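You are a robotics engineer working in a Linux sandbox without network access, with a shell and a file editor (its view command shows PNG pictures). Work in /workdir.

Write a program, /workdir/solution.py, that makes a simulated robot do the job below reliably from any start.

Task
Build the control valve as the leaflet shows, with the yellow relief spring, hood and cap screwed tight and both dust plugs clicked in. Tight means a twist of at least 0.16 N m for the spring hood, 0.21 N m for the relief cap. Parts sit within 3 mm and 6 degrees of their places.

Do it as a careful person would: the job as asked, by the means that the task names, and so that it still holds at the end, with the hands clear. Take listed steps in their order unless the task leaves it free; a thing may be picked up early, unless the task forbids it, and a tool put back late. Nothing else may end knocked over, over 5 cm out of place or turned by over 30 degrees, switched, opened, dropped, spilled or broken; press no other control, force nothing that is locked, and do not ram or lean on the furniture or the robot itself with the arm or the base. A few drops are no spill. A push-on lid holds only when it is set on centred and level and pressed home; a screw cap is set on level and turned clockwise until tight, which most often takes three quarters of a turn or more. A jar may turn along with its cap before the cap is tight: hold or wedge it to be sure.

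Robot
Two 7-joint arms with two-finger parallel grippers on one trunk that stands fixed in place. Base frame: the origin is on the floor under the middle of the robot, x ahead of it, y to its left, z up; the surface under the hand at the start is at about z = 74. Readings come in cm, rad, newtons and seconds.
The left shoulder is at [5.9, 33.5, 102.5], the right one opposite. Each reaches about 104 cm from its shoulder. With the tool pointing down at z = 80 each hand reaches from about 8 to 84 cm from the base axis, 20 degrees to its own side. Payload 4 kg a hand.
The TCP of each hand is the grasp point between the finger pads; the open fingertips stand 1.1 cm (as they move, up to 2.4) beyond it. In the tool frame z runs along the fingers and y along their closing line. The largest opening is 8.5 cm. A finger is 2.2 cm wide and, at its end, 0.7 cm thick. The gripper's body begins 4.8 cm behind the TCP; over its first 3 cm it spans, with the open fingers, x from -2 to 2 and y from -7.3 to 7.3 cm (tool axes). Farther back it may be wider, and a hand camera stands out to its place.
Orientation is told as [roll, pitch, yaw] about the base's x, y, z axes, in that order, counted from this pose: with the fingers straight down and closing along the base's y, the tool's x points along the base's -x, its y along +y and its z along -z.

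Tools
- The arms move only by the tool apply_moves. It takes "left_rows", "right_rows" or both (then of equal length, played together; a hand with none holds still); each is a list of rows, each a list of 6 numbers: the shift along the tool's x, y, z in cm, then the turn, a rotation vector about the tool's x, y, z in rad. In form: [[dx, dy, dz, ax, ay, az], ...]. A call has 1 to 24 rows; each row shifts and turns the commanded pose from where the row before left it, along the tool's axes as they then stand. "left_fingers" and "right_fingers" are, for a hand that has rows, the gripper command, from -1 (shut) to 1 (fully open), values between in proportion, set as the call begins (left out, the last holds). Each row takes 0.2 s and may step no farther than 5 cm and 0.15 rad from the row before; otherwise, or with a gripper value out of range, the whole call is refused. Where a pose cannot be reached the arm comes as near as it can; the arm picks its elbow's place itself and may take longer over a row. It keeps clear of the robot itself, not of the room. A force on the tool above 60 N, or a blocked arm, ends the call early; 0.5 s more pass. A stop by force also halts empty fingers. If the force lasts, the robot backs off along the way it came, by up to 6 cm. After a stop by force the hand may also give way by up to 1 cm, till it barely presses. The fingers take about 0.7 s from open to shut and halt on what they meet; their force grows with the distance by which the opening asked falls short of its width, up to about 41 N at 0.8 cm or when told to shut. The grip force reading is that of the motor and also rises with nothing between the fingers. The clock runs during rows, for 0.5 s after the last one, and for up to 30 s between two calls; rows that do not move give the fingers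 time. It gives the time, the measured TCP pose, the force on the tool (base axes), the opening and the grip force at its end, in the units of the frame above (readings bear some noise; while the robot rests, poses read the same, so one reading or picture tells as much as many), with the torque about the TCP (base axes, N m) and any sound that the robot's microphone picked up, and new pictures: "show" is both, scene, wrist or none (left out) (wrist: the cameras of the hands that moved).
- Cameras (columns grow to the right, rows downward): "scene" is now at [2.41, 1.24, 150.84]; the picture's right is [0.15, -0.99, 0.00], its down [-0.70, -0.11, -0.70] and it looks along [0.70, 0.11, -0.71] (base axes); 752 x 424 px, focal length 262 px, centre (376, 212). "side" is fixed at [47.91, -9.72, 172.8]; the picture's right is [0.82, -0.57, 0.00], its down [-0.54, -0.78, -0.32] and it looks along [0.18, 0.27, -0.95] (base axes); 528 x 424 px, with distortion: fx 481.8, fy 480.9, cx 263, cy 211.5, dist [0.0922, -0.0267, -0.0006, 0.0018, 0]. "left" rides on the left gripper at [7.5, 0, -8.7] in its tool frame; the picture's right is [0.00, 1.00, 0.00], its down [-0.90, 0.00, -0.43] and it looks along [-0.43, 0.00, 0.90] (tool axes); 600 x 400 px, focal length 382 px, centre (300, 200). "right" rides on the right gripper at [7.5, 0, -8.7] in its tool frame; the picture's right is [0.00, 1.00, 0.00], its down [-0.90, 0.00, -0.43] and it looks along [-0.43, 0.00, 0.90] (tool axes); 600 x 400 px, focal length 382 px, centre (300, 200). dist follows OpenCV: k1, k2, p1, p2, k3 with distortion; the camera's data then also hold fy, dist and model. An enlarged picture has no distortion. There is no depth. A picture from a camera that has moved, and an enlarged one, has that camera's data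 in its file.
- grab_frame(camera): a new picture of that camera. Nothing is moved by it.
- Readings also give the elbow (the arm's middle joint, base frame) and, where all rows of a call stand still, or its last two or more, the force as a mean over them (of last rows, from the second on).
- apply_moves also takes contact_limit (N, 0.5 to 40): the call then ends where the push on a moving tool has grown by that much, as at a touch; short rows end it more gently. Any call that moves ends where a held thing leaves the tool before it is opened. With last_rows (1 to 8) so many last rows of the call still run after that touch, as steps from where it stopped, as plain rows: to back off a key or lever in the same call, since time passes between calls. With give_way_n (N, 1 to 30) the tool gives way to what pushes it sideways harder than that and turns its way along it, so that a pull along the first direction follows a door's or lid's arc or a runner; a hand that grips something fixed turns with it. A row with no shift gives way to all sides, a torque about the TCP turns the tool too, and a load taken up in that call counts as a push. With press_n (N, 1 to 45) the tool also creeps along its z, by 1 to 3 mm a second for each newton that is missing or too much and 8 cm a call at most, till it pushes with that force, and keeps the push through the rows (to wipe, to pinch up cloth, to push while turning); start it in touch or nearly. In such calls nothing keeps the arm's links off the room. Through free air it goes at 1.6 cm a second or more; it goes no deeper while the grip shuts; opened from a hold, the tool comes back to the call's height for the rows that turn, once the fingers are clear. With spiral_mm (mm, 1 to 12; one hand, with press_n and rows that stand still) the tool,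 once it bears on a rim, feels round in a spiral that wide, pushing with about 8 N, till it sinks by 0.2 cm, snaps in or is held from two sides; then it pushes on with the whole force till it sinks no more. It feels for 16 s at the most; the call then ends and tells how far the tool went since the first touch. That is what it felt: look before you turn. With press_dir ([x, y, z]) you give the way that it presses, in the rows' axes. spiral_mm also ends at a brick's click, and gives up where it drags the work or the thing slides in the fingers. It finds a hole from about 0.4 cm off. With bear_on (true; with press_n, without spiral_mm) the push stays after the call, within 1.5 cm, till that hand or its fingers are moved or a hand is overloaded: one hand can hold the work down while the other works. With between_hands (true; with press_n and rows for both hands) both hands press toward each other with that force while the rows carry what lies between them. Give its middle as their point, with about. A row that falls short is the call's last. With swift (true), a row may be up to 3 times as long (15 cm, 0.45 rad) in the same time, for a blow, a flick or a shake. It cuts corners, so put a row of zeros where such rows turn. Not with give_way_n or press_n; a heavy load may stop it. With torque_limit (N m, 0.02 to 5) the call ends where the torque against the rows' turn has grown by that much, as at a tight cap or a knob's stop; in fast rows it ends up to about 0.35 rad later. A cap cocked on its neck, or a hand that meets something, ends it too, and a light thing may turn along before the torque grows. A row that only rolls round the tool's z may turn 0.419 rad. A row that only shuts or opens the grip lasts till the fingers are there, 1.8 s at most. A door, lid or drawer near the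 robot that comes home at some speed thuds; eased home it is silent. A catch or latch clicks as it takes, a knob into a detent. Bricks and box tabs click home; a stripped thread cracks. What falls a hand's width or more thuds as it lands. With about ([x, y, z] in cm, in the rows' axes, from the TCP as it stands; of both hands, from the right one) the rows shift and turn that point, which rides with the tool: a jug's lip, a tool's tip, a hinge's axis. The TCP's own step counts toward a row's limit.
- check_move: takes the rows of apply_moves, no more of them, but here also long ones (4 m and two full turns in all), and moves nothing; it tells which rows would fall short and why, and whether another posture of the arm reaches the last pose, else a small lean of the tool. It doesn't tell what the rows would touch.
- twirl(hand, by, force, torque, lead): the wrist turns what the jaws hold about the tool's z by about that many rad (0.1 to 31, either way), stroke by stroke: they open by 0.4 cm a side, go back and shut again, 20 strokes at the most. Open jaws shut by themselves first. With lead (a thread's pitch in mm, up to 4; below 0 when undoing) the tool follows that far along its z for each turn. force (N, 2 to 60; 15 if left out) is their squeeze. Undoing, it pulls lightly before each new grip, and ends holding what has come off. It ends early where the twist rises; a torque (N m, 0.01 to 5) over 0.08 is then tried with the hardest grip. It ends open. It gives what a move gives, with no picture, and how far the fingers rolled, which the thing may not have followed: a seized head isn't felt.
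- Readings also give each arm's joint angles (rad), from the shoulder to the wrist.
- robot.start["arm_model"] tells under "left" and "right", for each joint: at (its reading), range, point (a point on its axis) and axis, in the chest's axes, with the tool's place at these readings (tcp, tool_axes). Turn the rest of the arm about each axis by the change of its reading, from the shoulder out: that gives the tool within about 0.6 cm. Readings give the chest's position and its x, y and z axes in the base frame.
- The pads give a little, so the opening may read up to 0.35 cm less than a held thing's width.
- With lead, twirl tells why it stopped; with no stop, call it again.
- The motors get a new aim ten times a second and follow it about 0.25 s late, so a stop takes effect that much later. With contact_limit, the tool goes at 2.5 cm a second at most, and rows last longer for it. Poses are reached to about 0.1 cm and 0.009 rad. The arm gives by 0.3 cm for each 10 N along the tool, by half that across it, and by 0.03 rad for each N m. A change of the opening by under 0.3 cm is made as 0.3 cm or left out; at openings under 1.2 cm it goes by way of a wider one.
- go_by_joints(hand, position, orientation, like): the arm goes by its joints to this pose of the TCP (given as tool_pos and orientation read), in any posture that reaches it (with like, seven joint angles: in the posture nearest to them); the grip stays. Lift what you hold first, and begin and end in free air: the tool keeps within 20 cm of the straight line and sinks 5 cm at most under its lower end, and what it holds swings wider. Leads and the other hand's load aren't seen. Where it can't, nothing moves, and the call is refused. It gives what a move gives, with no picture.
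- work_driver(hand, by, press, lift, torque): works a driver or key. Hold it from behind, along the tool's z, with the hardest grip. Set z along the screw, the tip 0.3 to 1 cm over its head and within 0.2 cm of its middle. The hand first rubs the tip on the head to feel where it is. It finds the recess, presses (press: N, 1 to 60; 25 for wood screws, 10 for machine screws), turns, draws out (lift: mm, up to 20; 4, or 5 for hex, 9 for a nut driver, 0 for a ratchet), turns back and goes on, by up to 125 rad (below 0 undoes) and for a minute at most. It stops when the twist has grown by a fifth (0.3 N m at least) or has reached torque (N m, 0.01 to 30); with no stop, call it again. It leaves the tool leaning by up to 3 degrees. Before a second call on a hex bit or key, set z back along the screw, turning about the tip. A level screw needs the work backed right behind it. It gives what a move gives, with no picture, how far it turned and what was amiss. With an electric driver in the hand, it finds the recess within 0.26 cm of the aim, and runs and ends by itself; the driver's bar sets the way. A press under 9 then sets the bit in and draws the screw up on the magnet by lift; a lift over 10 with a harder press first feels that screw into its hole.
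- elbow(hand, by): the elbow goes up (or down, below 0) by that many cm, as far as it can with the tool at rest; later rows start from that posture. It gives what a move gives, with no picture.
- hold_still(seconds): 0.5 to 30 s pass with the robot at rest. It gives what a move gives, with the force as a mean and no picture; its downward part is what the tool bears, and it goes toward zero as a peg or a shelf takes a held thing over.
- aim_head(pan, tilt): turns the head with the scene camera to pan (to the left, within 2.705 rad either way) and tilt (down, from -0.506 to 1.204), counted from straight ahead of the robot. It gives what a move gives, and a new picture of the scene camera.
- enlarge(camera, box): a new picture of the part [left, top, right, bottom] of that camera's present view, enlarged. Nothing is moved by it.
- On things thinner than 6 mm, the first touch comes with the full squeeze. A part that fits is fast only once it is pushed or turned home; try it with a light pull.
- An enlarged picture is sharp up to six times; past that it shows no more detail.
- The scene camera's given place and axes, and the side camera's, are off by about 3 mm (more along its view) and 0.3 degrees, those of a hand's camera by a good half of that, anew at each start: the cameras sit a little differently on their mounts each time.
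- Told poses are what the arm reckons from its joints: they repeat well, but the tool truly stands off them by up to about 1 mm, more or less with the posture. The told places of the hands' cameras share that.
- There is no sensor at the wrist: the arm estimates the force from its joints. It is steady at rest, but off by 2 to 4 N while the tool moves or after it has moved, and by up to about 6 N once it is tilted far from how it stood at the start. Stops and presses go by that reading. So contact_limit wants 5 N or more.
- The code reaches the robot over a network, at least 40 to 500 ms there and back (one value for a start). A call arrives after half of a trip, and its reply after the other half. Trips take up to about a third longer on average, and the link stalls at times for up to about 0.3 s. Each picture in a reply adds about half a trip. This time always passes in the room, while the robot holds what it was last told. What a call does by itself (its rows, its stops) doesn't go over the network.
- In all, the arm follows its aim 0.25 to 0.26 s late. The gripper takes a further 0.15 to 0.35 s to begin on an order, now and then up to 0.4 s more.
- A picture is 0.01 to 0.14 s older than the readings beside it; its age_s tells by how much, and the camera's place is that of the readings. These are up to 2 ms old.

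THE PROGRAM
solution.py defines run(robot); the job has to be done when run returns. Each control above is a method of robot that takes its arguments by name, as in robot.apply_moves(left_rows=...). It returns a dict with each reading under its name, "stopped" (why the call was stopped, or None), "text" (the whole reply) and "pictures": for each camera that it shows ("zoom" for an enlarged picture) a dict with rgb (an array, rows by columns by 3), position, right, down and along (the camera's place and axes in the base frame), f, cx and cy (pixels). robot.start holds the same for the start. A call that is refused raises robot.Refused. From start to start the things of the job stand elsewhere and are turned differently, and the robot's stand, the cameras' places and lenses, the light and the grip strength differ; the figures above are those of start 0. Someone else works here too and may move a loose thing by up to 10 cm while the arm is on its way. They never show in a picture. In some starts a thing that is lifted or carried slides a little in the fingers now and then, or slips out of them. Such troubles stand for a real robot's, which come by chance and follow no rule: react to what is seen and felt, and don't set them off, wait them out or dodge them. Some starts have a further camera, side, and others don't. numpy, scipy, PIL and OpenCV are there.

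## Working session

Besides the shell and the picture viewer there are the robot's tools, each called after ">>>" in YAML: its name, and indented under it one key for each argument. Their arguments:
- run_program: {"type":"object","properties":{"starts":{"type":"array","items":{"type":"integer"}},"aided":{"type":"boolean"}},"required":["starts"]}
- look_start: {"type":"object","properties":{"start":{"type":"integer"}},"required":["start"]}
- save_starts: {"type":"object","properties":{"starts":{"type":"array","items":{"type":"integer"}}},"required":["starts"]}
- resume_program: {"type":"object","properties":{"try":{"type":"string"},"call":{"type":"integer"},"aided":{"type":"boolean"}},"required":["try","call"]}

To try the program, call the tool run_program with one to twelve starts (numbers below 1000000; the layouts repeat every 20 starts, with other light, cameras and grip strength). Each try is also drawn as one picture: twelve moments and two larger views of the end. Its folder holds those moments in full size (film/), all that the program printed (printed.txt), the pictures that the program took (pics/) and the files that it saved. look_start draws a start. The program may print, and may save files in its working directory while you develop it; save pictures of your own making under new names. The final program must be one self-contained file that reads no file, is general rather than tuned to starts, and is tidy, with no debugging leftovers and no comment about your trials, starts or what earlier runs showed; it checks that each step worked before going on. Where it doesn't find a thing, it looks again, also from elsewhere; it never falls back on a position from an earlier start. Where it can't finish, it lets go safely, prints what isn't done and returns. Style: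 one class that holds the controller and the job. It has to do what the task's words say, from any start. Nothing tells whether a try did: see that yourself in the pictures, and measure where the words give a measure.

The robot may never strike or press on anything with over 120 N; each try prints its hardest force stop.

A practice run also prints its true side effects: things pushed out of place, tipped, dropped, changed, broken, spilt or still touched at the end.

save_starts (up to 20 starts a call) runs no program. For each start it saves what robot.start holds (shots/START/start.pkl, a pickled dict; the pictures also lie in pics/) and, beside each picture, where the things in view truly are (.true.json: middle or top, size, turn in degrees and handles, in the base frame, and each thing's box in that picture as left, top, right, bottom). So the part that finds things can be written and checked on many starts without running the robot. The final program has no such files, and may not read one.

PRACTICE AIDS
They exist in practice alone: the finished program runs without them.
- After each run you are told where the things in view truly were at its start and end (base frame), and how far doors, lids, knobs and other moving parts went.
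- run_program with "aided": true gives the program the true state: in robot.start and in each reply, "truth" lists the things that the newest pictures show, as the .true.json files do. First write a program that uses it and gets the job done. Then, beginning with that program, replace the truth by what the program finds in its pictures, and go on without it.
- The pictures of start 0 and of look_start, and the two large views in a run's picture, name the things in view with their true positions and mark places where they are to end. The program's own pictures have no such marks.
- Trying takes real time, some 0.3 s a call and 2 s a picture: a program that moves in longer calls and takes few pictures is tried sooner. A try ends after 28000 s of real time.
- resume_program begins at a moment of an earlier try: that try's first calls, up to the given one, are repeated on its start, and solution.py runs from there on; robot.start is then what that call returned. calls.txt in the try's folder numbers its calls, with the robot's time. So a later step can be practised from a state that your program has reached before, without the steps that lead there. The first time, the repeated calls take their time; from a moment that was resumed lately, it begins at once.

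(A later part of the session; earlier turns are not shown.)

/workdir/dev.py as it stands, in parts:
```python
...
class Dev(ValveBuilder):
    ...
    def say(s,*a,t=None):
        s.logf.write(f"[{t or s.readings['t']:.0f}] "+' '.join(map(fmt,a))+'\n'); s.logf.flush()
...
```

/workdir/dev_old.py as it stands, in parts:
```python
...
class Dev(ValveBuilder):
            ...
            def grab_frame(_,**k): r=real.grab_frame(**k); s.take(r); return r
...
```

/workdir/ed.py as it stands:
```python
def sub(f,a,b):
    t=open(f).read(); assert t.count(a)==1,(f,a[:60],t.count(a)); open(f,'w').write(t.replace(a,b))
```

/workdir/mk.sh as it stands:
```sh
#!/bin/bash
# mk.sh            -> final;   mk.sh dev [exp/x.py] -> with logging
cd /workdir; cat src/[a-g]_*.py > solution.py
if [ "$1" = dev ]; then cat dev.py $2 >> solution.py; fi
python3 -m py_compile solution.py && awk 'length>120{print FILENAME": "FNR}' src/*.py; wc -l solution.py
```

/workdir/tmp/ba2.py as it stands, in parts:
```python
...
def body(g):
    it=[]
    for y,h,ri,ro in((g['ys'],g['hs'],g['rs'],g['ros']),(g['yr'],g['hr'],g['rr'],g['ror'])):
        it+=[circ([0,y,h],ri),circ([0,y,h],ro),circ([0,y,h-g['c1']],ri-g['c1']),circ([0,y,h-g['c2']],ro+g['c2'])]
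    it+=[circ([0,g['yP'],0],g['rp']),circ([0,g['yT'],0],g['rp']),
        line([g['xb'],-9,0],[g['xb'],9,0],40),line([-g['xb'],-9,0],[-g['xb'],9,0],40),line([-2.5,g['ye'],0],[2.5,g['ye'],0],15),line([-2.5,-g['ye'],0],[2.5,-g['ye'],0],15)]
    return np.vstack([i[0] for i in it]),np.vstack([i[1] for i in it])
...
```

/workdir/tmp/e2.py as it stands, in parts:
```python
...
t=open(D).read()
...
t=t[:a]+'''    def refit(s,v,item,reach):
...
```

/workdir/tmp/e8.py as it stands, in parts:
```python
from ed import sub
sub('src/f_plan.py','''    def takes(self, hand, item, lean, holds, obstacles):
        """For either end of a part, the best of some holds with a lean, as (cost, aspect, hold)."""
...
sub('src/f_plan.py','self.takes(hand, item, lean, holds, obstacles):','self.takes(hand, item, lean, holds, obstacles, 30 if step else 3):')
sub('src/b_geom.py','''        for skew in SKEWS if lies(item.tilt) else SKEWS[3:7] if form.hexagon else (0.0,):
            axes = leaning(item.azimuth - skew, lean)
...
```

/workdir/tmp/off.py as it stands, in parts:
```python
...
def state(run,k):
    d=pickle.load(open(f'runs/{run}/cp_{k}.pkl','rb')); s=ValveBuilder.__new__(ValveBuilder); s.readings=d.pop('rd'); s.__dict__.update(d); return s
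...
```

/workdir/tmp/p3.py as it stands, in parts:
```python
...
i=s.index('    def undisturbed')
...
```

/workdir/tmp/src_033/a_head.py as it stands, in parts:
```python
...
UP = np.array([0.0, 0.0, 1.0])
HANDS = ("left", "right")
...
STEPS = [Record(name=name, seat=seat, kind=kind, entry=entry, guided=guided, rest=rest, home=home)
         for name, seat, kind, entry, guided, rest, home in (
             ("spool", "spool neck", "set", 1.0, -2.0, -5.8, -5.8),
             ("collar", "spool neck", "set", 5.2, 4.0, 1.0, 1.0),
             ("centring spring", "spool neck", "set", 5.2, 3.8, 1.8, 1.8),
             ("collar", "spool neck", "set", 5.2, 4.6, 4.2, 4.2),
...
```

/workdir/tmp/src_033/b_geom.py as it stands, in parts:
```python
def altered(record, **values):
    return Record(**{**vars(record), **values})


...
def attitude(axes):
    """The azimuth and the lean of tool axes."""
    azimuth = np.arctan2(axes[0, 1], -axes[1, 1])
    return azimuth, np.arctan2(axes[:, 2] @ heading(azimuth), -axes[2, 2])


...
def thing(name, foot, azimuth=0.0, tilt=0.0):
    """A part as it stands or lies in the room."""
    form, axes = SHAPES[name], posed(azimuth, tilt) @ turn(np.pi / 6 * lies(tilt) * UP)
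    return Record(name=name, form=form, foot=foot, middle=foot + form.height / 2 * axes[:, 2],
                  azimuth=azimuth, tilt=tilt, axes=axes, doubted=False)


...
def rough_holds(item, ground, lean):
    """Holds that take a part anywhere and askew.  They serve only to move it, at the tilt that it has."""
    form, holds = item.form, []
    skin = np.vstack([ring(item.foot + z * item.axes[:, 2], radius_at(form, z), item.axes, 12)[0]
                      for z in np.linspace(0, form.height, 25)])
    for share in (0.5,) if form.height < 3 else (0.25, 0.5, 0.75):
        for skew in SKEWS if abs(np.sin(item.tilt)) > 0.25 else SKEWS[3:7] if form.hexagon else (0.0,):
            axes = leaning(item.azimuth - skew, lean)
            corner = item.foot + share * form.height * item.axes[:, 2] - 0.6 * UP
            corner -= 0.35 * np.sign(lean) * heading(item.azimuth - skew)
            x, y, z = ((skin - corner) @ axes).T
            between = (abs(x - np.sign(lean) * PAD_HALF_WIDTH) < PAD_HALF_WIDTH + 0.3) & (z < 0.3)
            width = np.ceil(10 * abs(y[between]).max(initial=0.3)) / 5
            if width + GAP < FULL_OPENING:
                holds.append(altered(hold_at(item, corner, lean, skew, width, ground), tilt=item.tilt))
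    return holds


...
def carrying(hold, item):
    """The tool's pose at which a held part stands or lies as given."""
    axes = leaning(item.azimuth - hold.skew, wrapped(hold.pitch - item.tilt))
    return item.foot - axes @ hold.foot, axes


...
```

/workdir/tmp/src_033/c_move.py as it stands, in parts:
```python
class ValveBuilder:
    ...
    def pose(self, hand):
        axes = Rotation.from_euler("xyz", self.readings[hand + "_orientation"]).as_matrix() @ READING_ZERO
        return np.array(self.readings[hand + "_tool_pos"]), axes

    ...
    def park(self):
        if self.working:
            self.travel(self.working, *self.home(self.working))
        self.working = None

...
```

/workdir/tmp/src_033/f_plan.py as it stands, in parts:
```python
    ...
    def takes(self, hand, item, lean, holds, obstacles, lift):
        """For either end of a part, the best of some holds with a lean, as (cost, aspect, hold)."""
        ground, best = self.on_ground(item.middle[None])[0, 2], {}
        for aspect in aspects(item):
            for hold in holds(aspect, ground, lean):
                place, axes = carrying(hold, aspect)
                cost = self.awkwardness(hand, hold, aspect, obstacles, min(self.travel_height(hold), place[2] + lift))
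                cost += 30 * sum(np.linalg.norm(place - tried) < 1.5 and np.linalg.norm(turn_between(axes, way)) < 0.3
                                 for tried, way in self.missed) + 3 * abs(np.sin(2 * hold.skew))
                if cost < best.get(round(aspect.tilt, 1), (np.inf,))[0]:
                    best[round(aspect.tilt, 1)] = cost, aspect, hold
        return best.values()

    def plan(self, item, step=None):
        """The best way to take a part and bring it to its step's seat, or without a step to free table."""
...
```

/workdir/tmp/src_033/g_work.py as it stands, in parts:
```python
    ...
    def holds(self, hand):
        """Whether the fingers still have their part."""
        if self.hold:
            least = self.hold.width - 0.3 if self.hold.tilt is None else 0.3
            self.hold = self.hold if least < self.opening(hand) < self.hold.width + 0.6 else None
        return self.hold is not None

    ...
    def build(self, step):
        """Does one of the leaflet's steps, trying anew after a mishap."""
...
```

```bash
cd /workdir; grep -h "DROP\|RESULT" runs/033_start*/log.txt | grep "spool\|poppet" | cut -c1-90 | paste - - - - | cut -c1-230 | head -12; echo; sed -n '/DROP/,$p' runs/033_start0/log.txt | grep -v "find .* E\[\|  body\|boards" | cut -c1-190 | head -60; echo; sed -n '/DROP/,$p' runs/033_start10/log.txt | grep -v "  body\|boards" | cut -c1-150 | head -8
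```

```text
[281] DROP spool 0.04 (((68.50 24.10 74.80) 90))	[1130] RESULT spool False 975.90	[181] DROP spool 0.89 (((76.00 20.10 74.80) 90))	[522] RESULT spool True 372.80
[700] DROP poppet 0.32 (((81.80 2.70 74.50) 96))	[970] RESULT poppet True 300.90	[224] DROP spool 0.71 (((25.60 20.30 0.80) 90))	[985] RESULT spool False 802.20
[146] DROP spool 0.32 (((65.30 23.30 77.20) 90))	[481] RESULT spool True 371.00	[777] DROP poppet -0.07 (((54.80 -4.00 74.50) 96))	[1040] RESULT poppet True 291.00
[217] DROP spool 0.28 (((87.60 25.40 74.80) 90))	[909] RESULT spool True 720.90	[1111] DROP poppet 0.09 (((59.50 -4.20 74.50) 96))	[1434] RESULT poppet True 363.30
[188] DROP spool 0.64 (((83.20 0.70 74.80) 90))	[999] RESULT spool True 842.70	[1180] DROP poppet -0.21 (((56.90 -7.00 74.50) 96))	[1532] RESULT poppet True 378.70
[180] DROP spool -0.21 (((69.90 29.00 80.00) 0))	[545] RESULT spool True 394.50	[747] DROP poppet 0.69 (((62.90 4.10 74.50) 96))	[1092] RESULT poppet True 389.50
[171] DROP spool -0.20 (((66.10 29.10 77.20) 90))	[483] RESULT spool True 341.10	[659] DROP poppet 0.34 (((62.50 -12.30 74.50) 96))	[946] RESULT poppet True 313.10
[160] DROP spool -0.28 (((59.90 17.00 80.00) 0))	[529] RESULT spool True 398.90	[709] DROP poppet -0.30 (((63.70 -23.70 74.50) 96))	[1141] RESULT poppet True 455.40
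[208] DROP spool 0.65 (((46.40 6.00 74.80) 90))	[746] RESULT spool True 567.60	[1094] DROP poppet -0.26 (((58.20 7.20 74.50) 96))	[1402] RESULT poppet True 510.40

[281] DROP spool 0.04 (((68.50 24.10 74.80) 90))
[292]  sighted v71 spool False D ((0.33 0.10) (0.30 0.10) (0.30 0.10)) (0.28 0.37) <spool [70.93,13.15,75.64] a-0 t0> E[-5.6,9.72,-6.34] t90
[304]    exam v72 <spool [71.13,19.36,82.13] a-113 t90> 0.22 E[-3.35,9.2,-7.33] t90 0:0.13 90:0.22 F:0.21 20s
[304] SURVEY spool
[425]    exam v99 <spool [73.49,26.42,74.68] a-155 t90> 0.86 E[0.0,-0.01,0.12] t90 0:0.22 90:0.86 14s
[446]    exam v102 <spool [73.49,26.41,74.68] a-155 t90> 0.85 E[0.01,-0.01,0.12] t90 0:0.25 90:0.85 11s
[446]  pick <spool [73.49,26.41,74.68] a-155 t90> left cost 98.15 pitch 2.17 w 6.80 ROUGH-60 from <spool [73.49,26.41,74.68] a-155 t90> to <spool [61.39,10.68,74.84] a-172 t90>
[466]    rest v105 <spool [73.5,26.34,74.68] a-156 t90> 0.82 [0.01,-0.08,0.0] E[-0.03,0.01,0.12] t90
[474]   TRUTH MOVED valve spool [68.5,24.1,74.8] -> [68.3,25.1,74.9] tilt 94
[474]   TRUTH MOVED centring spring [72.3,36.3,77.6] -> [72.0,39.2,77.6] tilt 0
[474]   TRUTH MOVED spring hood [68.3,38.2,79.3] -> [67.9,40.6,79.3] tilt 0
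[474]   TRUTH MOVED red dust plug [63.6,38.6,77.3] -> [63.3,40.4,77.3] tilt 0
[474]   TRUTH MOVED spool parts board [68.7,34.8,75.8] -> [68.7,37.5,75.8] tilt 0
[478]     ! stopped in row 5 (left hand): the held thing left the tool
[479]  picked False 1.19 [-0.51,1.42,-1.19,0.97,0.62,1.22,1.44]
[486] POSTURE left [-1.2,0.0,-1.14,2.05,-0.04,0.65,0.09]
[500]    exam v106 <spool [74.79,29.63,74.43] a-155 t89> 0.51 E[0.11,-0.09,0.24] t90 0:0.23 90:0.39 F:0.61 13s
[500]    neigh v109 <hood [68.22,38.08,76.35] a0 t0> 0.04 [0.0,0.0,0.0] E[-0.7,2.44,0.05] t0
[500] SURVEY None
[535] POSTURE left [-1.51,0.14,-1.57,2.05,0.24,0.66,-0.19]
[596]    exam v134 <hood [67.89,40.57,76.32] a0 t0> 0.77 E[0.01,0.03,0.08] t0 0:0.77 90:0.24 180:0.59 3s
[606]    exam v137 <red plug [63.24,40.41,76.35] a0 t0> 0.89 E[0.06,-0.02,-0.0] t0 0:0.89 90:0.29 180:0.34 5s
[619]    exam v140 <collar [68.59,30.79,76.3] a0 t0> 0.94 E[0.01,0.01,0.1] t0 0:0.94 90:0.24 2s
[629]    exam v143 <collar [65.95,35.57,76.29] a0 t0> 0.92 E[0.06,0.03,0.11] t0 0:0.92 90:0.24 1s
[638]    exam v146 <centring spring [71.98,39.16,76.33] a0 t0> 0.93 E[0.02,0.03,0.12] t0 0:0.93 90:0.35 2s
[652]    exam v149 <spool [72.88,6.12,77.77] a162 t21> 0.27 E[-8.98,18.45,-8.1] t90 0:0.18 90:0.13 F:0.37 22s
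[680]    exam v152 <spool [72.61,6.42,78.29] a164 t20> 0.27 E[-8.7,18.32,-8.66] t90 0:0.18 90:0.13 F:0.37 22s
[709]    exam v155 <spool [69.42,20.66,76.14] a0 t90> 0.30 E[-6.07,5.57,-1.34] t90 0:0.11 90:0.30 F:0.26 20s
[735]    exam v158 <spool [72.47,21.18,75.8] a180 t90> 0.35 E[1.66,6.44,-1.0] t90 0:0.22 90:0.35 F:0.37 21s
[762]    exam v161 <spool [67.01,15.84,75.54] a-73 t90> 0.26 E[-4.15,16.14,-0.74] t90 0:0.24 90:0.26 F:0.34 16s
[784]    exam v164 <spool [72.32,7.31,79.83] a-158 t25> 0.25 E[-7.81,19.25,-10.02] t90 0:0.13 90:0.17 F:0.35 19s
[821]    exam v167 <spool [72.74,6.74,77.32] a174 t17> 0.34 E[-9.07,18.2,-7.79] t90 0:0.13 90:0.14 F:0.44 22s
[849]    exam v170 <spool [66.9,5.29,73.31] a-93 t0> 0.17 E[-6.7,21.07,-4.01] t90 0:0.17 90:0.17 F:0.20 12s
[870]    exam v173 <spool [74.83,29.54,74.68] a-156 t90> 0.86 E[0.08,-0.06,0.12] t90 0:0.18 90:0.86 9s
[870]  pick <spool [74.83,29.54,74.68] a-156 t90> left cost 83.33 pitch 1.72 w 5.20 ROUGH-60 from <spool [74.83,29.54,74.68] a-156 t90> to <spool [61.39,10.68,74.84] a-172 t90>
[888]    rest v176 <spool [74.84,29.54,74.68] a-156 t90> 0.86 [0.01,-0.0,0.0] E[0.06,0.08,0.12] t90
[896]   TRUTH MOVED valve spool [69.9,27.2,74.8] -> [71.1,31.4,74.8] tilt 90
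[896]   TRUTH MOVED centring spring [72.0,39.2,77.6] -> [69.9,42.8,77.6] tilt 0
[896]   TRUTH MOVED spring hood [67.9,40.6,79.3] -> [65.7,43.5,79.3] tilt 0
[896]   TRUTH MOVED red dust plug [63.3,40.4,77.3] -> [61.1,42.7,77.3] tilt 0
[896]   TRUTH MOVED spool parts board [68.6,37.5,75.8] -> [66.8,40.7,75.8] tilt 0
[900]  picked False 1.19 [-0.22,1.1,-0.6,1.13,0.45,1.04,1.34]
[913]    exam v177 <spool [67.78,28.0,72.24] a-156 t0> 0.16 E[2.97,3.71,-2.94] t90 0:0.16 90:0.05 F:0.07 9s
[913] SURVEY spool
[997]    exam v204 <hood [65.66,43.53,76.3] a0 t0> 0.78 E[0.03,-0.03,0.1] t0 0:0.78 90:0.25 180:0.61 2s
[1006]    exam v207 <red plug [61.07,42.69,76.36] a0 t0> 0.91 E[0.03,0.0,-0.01] t0 0:0.91 90:0.27 180:0.33 3s
[1016]    exam v210 <collar [67.71,33.93,76.3] a0 t0> 0.95 E[0.09,-0.03,0.1] t0 0:0.95 90:0.24 1s
[1024]    exam v213 <collar [64.45,38.3,76.26] a0 t0> 0.96 E[0.05,-0.0,0.14] t0 0:0.96 90:0.25 1s
[1033]    exam v216 <centring spring [69.84,42.85,76.24] a0 t0> 0.95 E[0.05,-0.06,0.21] t0 0:0.95 90:0.33 1s
[1070]    exam v219 <spool [74.91,35.27,74.68] a-134 t90> 0.86 E[0.04,0.05,0.12] t90 0:0.23 90:0.86 9s
[1090]    exam v222 <spool [74.9,35.29,74.7] a-134 t90> 0.87 E[0.05,0.04,0.1] t90 0:0.23 90:0.87 10s
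[1090]  pick <spool [74.9,35.29,74.7] a-134 t90> left cost 84.16 pitch 1.72 w 5.20 ROUGH-60 from <spool [74.9,35.29,74.7] a-134 t90> to <spool [61.39,10.68,74.84] a-172 t90>
[1109]    rest v225 <spool [74.91,35.26,74.7] a-135 t90> 0.87 [0.01,-0.02,0.0] E[-0.04,0.06,0.1] t90
[1116]   TRUTH MOVED valve spool [71.1,31.4,74.8] -> [71.6,34.4,74.8] tilt 90
[1116]   TRUTH MOVED centring spring [69.9,42.8,77.6] -> [67.7,45.4,77.6] tilt 0
[1116]   TRUTH MOVED spring hood [65.7,43.5,79.3] -> [63.6,45.4,79.3] tilt 0
[1116]   TRUTH MOVED red dust plug [61.1,42.7,77.3] -> [59.2,43.8,77.3] tilt 0
[1116]   TRUTH MOVED spool parts board [66.8,40.7,75.8] -> [65.0,42.7,75.8] tilt 0
[1119]     ! stopped in row 1 (left hand): the held thing left the tool
[1120]  picked False 1.19 [-0.21,1.08,-0.46,1.12,0.32,0.97,1.11]

[224] DROP spool 0.71 (((25.60 20.30 0.80) 90))
[237]  sighted v43 spool False D ((0.36 0.00) (0.32 0.10) (0.30 0.10)) (0.16 0.53) <spool [70.89,18.13,75.6] a-11 t0> E[-44.58,-8.32,-80.3] t90
[251]    exam v44 <spool [73.46,18.94,82.05] a-164 t90> 0.21 E[-42.11,-6.99,-81.25] t90 0:0.14 90:0.21 F:0.19 20s
[251] SURVEY spool
[349]   find hood <hood [72.15,44.7,76.4] a0 t0> E[0.05,0.2,-0.0] t0 ((0.63 0.49)) 3s
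[349]   find red plug <red plug [66.58,47.76,76.4] a0 t0> E[0.12,0.14,-0.05] t0 ((0.72 0.41)) 1s
[349]   find blue plug <blue plug [62.9,-19.55,76.4] a0 t0> E[0.2,0.05,-0.05] t0 ((0.79 0.30)) 1s
[349]   find collar <collar [63.91,42.82,76.4] a0 t0> E[0.09,0.18,-0.0] t0 ((0.58 0.55)) 1s
```

```bash
cd /workdir && awk '{t=$0} /47[0-9]\.[0-9]/' runs/033_start0/calls.txt | cut -c1-160 | head -8; cat > solution.py <<'E'
import numpy as np, cv2
from scipy.spatial.transform import Rotation
def run(robot):
    r=robot.start; ims=[]
    for k in range(4):
        ims.append(robot.grab_frame(camera='left')['pictures']['left']['rgb'][...,::-1])
        R=Rotation.from_euler('xyz',r['left_orientation']).as_matrix()@np.diag([-1.,1,-1])
        r=robot.apply_moves(left_rows=[list(R.T@[0,0,.45])+[0,0,0]]*5,contact_limit=25,show='wrist')
        print(r['stopped'],r['left_tool_pos'],r['left_width'],r['left_wrist_force'],[(t['centre'],t['tilt']) for t in r['truth'] if t['name']=='valve spool'])
    cv2.imwrite('m.png',np.vstack([np.hstack(ims[:2]),np.hstack(ims[2:])]))
E
```

```text
245 470.2 s apply_moves
246 471.7 s apply_moves
247 474.2 s apply_moves
248 476.7 s apply_moves
249 478.1 s apply_moves
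250 479.4 s apply_moves
```

>>> resume_program:
  try: "033_start0"
  call: 248
  aided: true

```text
start 0: the program ran to its end; ended at 485 s after 8 calls; force stops 0; side effects: none; picture: runs/034_start0/film.png
truly, at the start (base frame, cm): valve spool middle [74.4, 31.1, 80.0], turned -66.0 degrees; spring collar middle [68.0, 28.3, 76.8], turned -66.0 degrees; centring spring middle [72.2, 36.2, 77.6], turned -66.0 degrees; spring collar middle [65.8, 33.4, 76.8], turned -66.0 degrees; relief poppet middle [84.9, 16.8, 76.1], turned -176.0 degrees; yellow relief spring middle [73.6, -23.6, 77.9], turned -112.0 degrees; copper washer middle [71.1, -10.8, 77.3], turned -112.0 degrees; spring hood middle [69.2, 41.0, 79.3], turned -66.0 degrees; relief cap middle [69.1, -15.9, 78.2], turned -112.0 degrees; red dust plug middle [63.6, 38.5, 77.3], turned -66.0 degrees; blue dust plug middle [67.1, -21.0, 77.3], turned -112.0 degrees; relief parts board middle [72.1, -17.1, 75.9], turned -112.0 degrees; green relief spring middle [75.6, -18.5, 77.9], turned -112.0 degrees
truly, at the end (base frame, cm): valve spool middle [69.6, 26.5, 74.8], turned -61.0 degrees; spring collar middle [68.6, 30.8, 76.8], turned -61.0 degrees; centring spring middle [72.0, 39.2, 77.6], turned -61.0 degrees; spring collar middle [66.0, 35.6, 76.8], turned -60.0 degrees; relief poppet middle [84.9, 16.8, 76.1], turned -176.0 degrees; yellow relief spring middle [73.6, -23.6, 77.9], turned -112.0 degrees; copper washer middle [71.1, -10.8, 77.3], turned -112.0 degrees; spring hood middle [67.9, 40.6, 79.3], turned -60.0 degrees; relief cap middle [69.1, -15.9, 78.2], turned -112.0 degrees; red dust plug middle [63.3, 40.4, 77.3], turned -60.0 degrees; blue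 dust plug middle [67.1, -21.0, 77.3], turned -112.0 degrees; spool parts board middle [68.6, 37.5, 75.8], turned -61.0 degrees; leaflet middle [101.1, 13.1, 87.3], turned -98.0 degrees; relief parts board middle [72.1, -17.1, 75.9], turned -112.0 degrees; green relief spring middle [75.6, -18.5, 77.9], turned -112.0 degrees
stopped in row 4 (left hand): the held thing left the tool; the commanded pose is now the measured one [68.44, 24.55, 77.32] 0.0 [0.9, 0.5, -1.1] [([69.6, 26.5, 74.8], 90)]
None [68.45, 24.56, 79.58] 0.0 [0.4, 1.2, -0.6] [([69.6, 26.5, 74.8], 90)]
None [68.46, 24.59, 81.82] 0.0 [-0.9, -1.1, -0.5] [([69.6, 26.5, 74.8], 90)]
None [68.44, 24.58, 84.01] 0.0 [-0.6, -1.3, 0.9] [([69.6, 26.5, 74.8], 90)]
```

View /workdir/runs/034_start0/m.png

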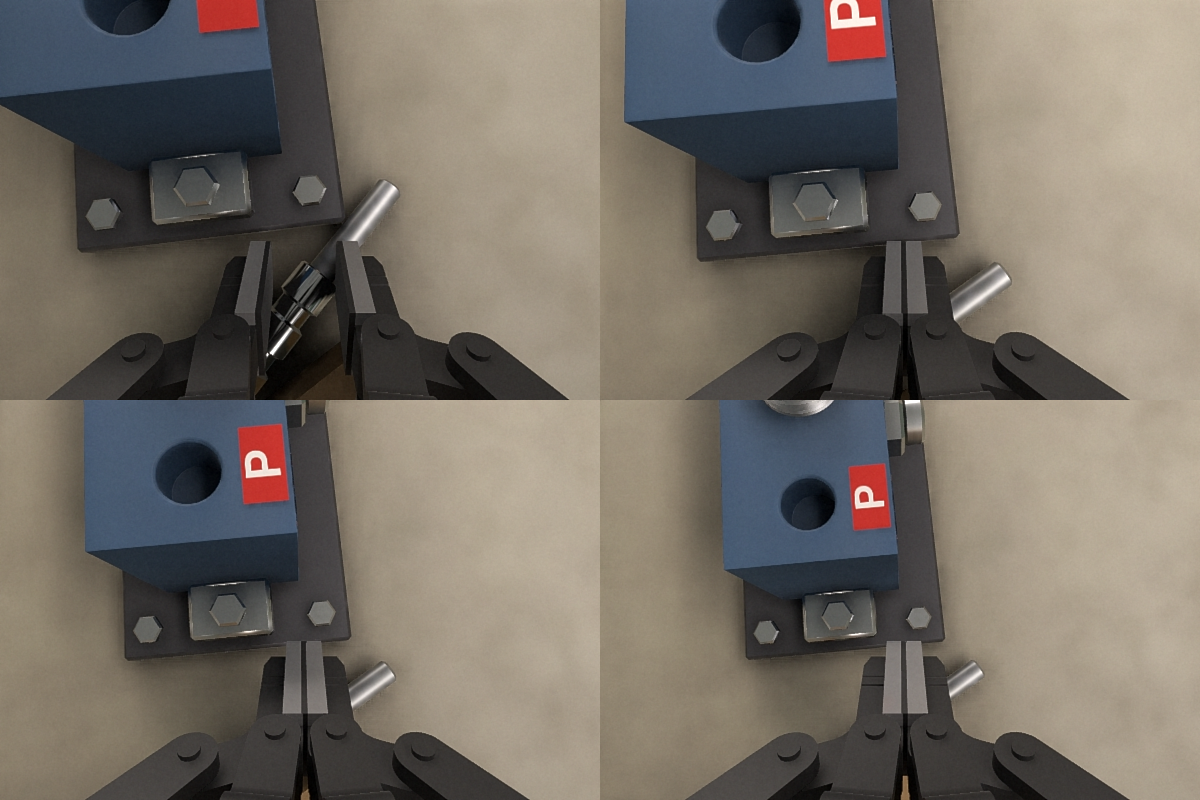

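```bash
cd /workdir && PYTHONPATH=. python3 - <<'E'
from ed import sub
sub('src/b_geom.py','''    for share in (0.5,) if form.height < 3 else (0.25, 0.5, 0.75):
''','''    for height in (form.height / 2,) if form.height < 3 else np.linspace(1, form.height - 1, 3 + 4 * (form.height > 8)):
''')
sub('src/b_geom.py','corner = item.foot + share * form.height * item.axes[:, 2] - 0.6 * UP','corner = item.foot + height * item.axes[:, 2] - 0.6 * UP')
sub('src/f_plan.py','''                                 for tried, way in self.missed) + 3 * abs(np.sin(2 * hold.skew))
''','''                                 for tried, way in self.missed)
                cost += 3 * abs(np.sin(2 * hold.skew)) + 3 * max(hold.width - 2 * item.form.radius, 0)
''')
E
cat > tmp/p0.py <<'E'
exec(open('tmp/off.py').read())
s=state('033_start0',0); s.missed=[]; s.loose=[i for i in s.loose if i.name!='spool']
it=thing('spool',np.array([73.49,26.41,74.68]),np.radians(-155),np.pi/2); s.loose.append(it); t=time.time()
p=s.plan(it); pl,ax=carrying(p.hold,p.aspect); print(p.hand,p.cost,p.hold.width,np.degrees(p.hold.skew),p.hold.foot,pl,attitude(ax),time.time()-t); print(np.round(s.boards,1),s.body.centre)
E
python3 tmp/p0.py; grep -h " pick .*ROUGH" -A6 runs/03[13]*/log.txt runs/027*/log.txt runs/032*/log.txt | grep " pick \|picked" | grep -A1 ROUGH | sed -E 's/.* pick <([a-z ]+) \[.*t([0-9]+)> (left|right) cost ([0-9.]+) pitch ([0-9.-]+) w ([0-9.]+) (ROUGH[0-9-]+).*/\1 t\2 c\4 w\6 \7/; s/.*picked (\w+) ([0-9.]+).*/ -> \1 \2/' | grep -v '^--' | paste - - | head -40
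```

```text
left 85.96685234705345 1.2 0.0 [ 4.51969111e+00 -2.60783102e-15  1.11182474e+01] [62.71119679 21.38376152 76.29163296] (np.float64(0.4363323129985823), np.float64(1.0499999999999998)) 3.1497464179992676
[[ 72.2 -16.9  -0.4   7.    8.5   0.   76.4]
 [ 68.8  34.8   0.4   7.    8.5   0.   76.4]] [70.94009442  9.96515344 81.4383604 ]
collar t90 c85.87 w1.00 ROUGH90	 -> True 0.81
poppet t96 c91.93 w6.20 ROUGH-75	 -> False 7.44
poppet t96 c98.76 w4.80 ROUGH-45	 -> True 0.60
washer t37 c24.24 w3.20 ROUGH0	 -> True 3.00
spool t90 c98.15 w6.80 ROUGH-60	spool t90 c83.33 w5.20 ROUGH-60
spool t90 c84.16 w5.20 ROUGH-60	spool t90 c81.11 w1.80 ROUGH0
 -> True 1.56	spool t90 c78.90 w2.80 ROUGH15
 -> True 1.57	spool t90 c113.92 w5.00 ROUGH-45
 -> True 1.56	poppet t96 c81.26 w6.20 ROUGH75
 -> True 1.60	spool t90 c83.22 w2.80 ROUGH15
 -> True 1.55	
```

```bash
cd /workdir && cat seg.sh; grep -n " 29[0-9]\.\| 30[0-4]\." runs/033_start0/calls.txt | head -20; ./mk.sh
```

```text
#!/bin/bash
# seg.sh run k [n] : log of step k without routine finds
f=runs/$1/log.txt; name=$(grep -m1 "== STEP $2 " $f | sed 's/.*STEP [0-9]* \(.*\) call.*/\1/')
sed -n "/== STEP $2 /,/RESULT\|== STEP $(($2+1)) /p" $f | awk -v n="$name" '!/  find /||index($0,"find " n)||/False False/' | grep -v "   body\|boards\|POSTURE" | awk -v n="$name" '!/   rest/||index($0,"<" n)' | sed 's/stopped in row/row/; s/the force on the tool changed.*/CONTACT/; s/ hand)/)/' | tr -s ' ' | cut -c1-${W:-175} | head -${3:-40}
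168:168 292.1 s apply_moves
169:169 292.3 s enlarge
170:170 299.5 s apply_moves
171:171 299.7 s enlarge
172:172 301.8 s apply_moves
173:173 302.1 s enlarge
174:174 304.5 s apply_moves
175:175 304.6 s enlarge
1505 solution.py
```

```bash
cd /workdir && cat > exp/res.py <<'E'
def run(robot):
    s=Dev(robot,'/workdir/runs/033_start0/cp_0.pkl'); s.working='left'; s.hold=None
    for h in HANDS: s.aim[h]=s.pose(h)
    s.loose=[i for i in s.loose if i.name!='spool']+[altered(thing('spool',np.array([73.49,26.41,74.68]),np.radians(-155),np.pi/2),doubted=True)]
    s.say('RESULT',s.build(STEPS[0])); s.park()
E
./mk.sh dev exp/res.py
```

```text
1628 solution.py
```

>>> resume_program:
  try: "033_start0"
  call: 174
  aided: true

```text
start 0: the program ran to its end; ended at 479 s after 80 calls; force stops 0; side effects: none; picture: runs/035_start0/film.png
truly, at the start (base frame, cm): valve spool middle [74.4, 31.1, 80.0], turned -66.0 degrees; spring collar middle [68.0, 28.3, 76.8], turned -66.0 degrees; centring spring middle [72.2, 36.2, 77.6], turned -66.0 degrees; spring collar middle [65.8, 33.4, 76.8], turned -66.0 degrees; relief poppet middle [84.9, 16.8, 76.1], turned -176.0 degrees; yellow relief spring middle [73.6, -23.6, 77.9], turned -112.0 degrees; copper washer middle [71.1, -10.8, 77.3], turned -112.0 degrees; spring hood middle [69.2, 41.0, 79.3], turned -66.0 degrees; relief cap middle [69.1, -15.9, 78.2], turned -112.0 degrees; red dust plug middle [63.6, 38.5, 77.3], turned -66.0 degrees; blue dust plug middle [67.1, -21.0, 77.3], turned -112.0 degrees; relief parts board middle [72.1, -17.1, 75.9], turned -112.0 degrees; green relief spring middle [75.6, -18.5, 77.9], turned -112.0 degrees
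truly, at the end (base frame, cm): valve spool middle [71.0, 13.2, 81.1], turned 103.0 degrees; spring collar middle [67.9, 28.4, 76.8], turned -67.0 degrees; centring spring middle [72.2, 36.2, 77.6], turned -67.0 degrees; spring collar middle [65.8, 33.4, 76.8], turned -67.0 degrees; relief poppet middle [84.9, 16.8, 76.1], turned -176.0 degrees; yellow relief spring middle [73.6, -23.6, 77.9], turned -112.0 degrees; copper washer middle [71.1, -10.8, 77.3], turned -112.0 degrees; spring hood middle [68.3, 38.1, 79.3], turned -66.0 degrees; relief cap middle [69.1, -15.9, 78.2], turned -112.0 degrees; red dust plug middle [63.6, 38.6, 77.3], turned -67.0 degrees; blue dust plug middle [67.1, -21.0, 77.3], turned -112.0 degrees; spool parts board middle [68.7, 34.8, 75.8], turned -67.0 degrees; relief parts board middle [72.1, -17.1, 75.9], turned -112.0 degrees; green relief spring middle [75.6, -18.5, 77.9], turned -112.0 degrees
```

```bash
cd /workdir && ./seg.sh $(ls runs | tail -1) 0 45
```

```text
[304] == STEP 0 spool call 0 cpu 0
[304] TRUTH MOVED valve spool [74.4,31.1,80.0] -> [68.5,24.1,74.8] tilt 90
[313] exam v1 <spool [73.5,26.38,74.7] a-156 t90> 0.89 E[0.01,-0.01,0.1] t90 0:0.28 90:0.89 12s
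[313] pick <spool [73.5,26.38,74.7] a-156 t90> left cost 85.91 pitch -0.52 w 1.00 ROUGH0 from <spool [73.5,26.38,74.7] a24 t-90> to <spool [61.39,10.68,74.84] a7 t-90>
[334] rest v5 <spool [73.58,26.43,74.7] a-156 t90> 0.78 [0.08,0.06,0.0] E[-0.09,-0.03,0.1] t90
[342] ! row 9 (left): CONTACT
[345] picked True 0.96 [1.25,1.3,0.97,2.04,-0.45,-0.26,-0.97]
[345] SET DOWN spool
[358] ! row 18 (left): CONTACT
[368] exam v6 <spool [61.35,10.63,74.72] a-172 t90> 0.83 E[0.09,0.05,0.08] t90 0:0.09 90:0.83 15s
[368] pick <spool [61.35,10.63,74.72] a-172 t90> left cost 8.13 pitch -0.82 w 1.00 from <spool [61.35,10.63,74.72] a8 t-90> to <spool [55.94,9.97,74.04] a-98 t0>
[390] rest v10 <spool [61.35,10.92,74.72] a-171 t90> 0.67 [0.01,0.29,0.0] E[0.06,-0.2,0.08] t90
[397] ! row 9 (left): CONTACT
[400] picked True 0.96 [1.38,0.96,0.83,2.15,-0.02,-0.17,-1.09]
[400] SET DOWN spool
[410] held v11 spool 0.78 [0.01,-0.0,-0.06] -0.29 model E[0.05,0.1,0.03] t1 fit E[0.07,0.1,0.08] t1
[416] ! row 16 (left): CONTACT
[429] exam v12 <spool [55.91,9.96,73.95] a-98 t0> 0.80 E[-0.03,0.03,0.05] t0 0:0.80 90:0.19 16s
[429] pick <spool [55.91,9.96,73.95] a-98 t0> left cost 0.01 pitch 0.33 w 1.00 from <spool [55.91,9.96,73.95] a-22 t0> to <spool [70.93,13.15,75.64] a-15 t0>
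[449] rest v16 <spool [55.9,9.97,73.95] a-98 t0> 0.91 [-0.01,0.0,0.0] E[-0.02,0.03,0.05] t0
[457] picked True 0.99 [0.58,0.55,0.2,1.8,-0.2,0.48,0.14]
[463] held v18 spool 0.91 [0.03,0.0,0.04] 0.22 model E[0.05,0.03,0.04] t0 fit E[0.0,0.03,0.01] t0
[472] lowered spool True [0.01,0.05,-5.71] [-1.3,2.5,-0.5]
[475] sighted v19 spool True ((0.86 0.01)) () E[-0.01,0.11,-0.04] t0
[475] RESULT True
```

```bash
cd /workdir && ./mk.sh && rm -rf tmp/src_036 && cp -r src tmp/src_036 && cp solution.py tmp/final_036.py && (python3 -m pyflakes solution.py 2>&1 | head); python3 - <<'E'
import re
t=open('/workdir/solution.py').read()
names=set(re.findall(r'^\s*def (\w+)',t,re.M))|set(re.findall(r'\b[A-Z][A-Z_]{2,}\b',t))
print([n for n in names if len(re.findall(r'\b'+n+r'\b',t))<2]); print(re.findall(r'truth|open\(|pickle',t))
E
```

```text
1505 solution.py
python3.13: No module named pyflakes
['MORPH_OPEN', '__init__', 'INTER_LINEAR', 'BORDER_REPLICATE']
[]
```

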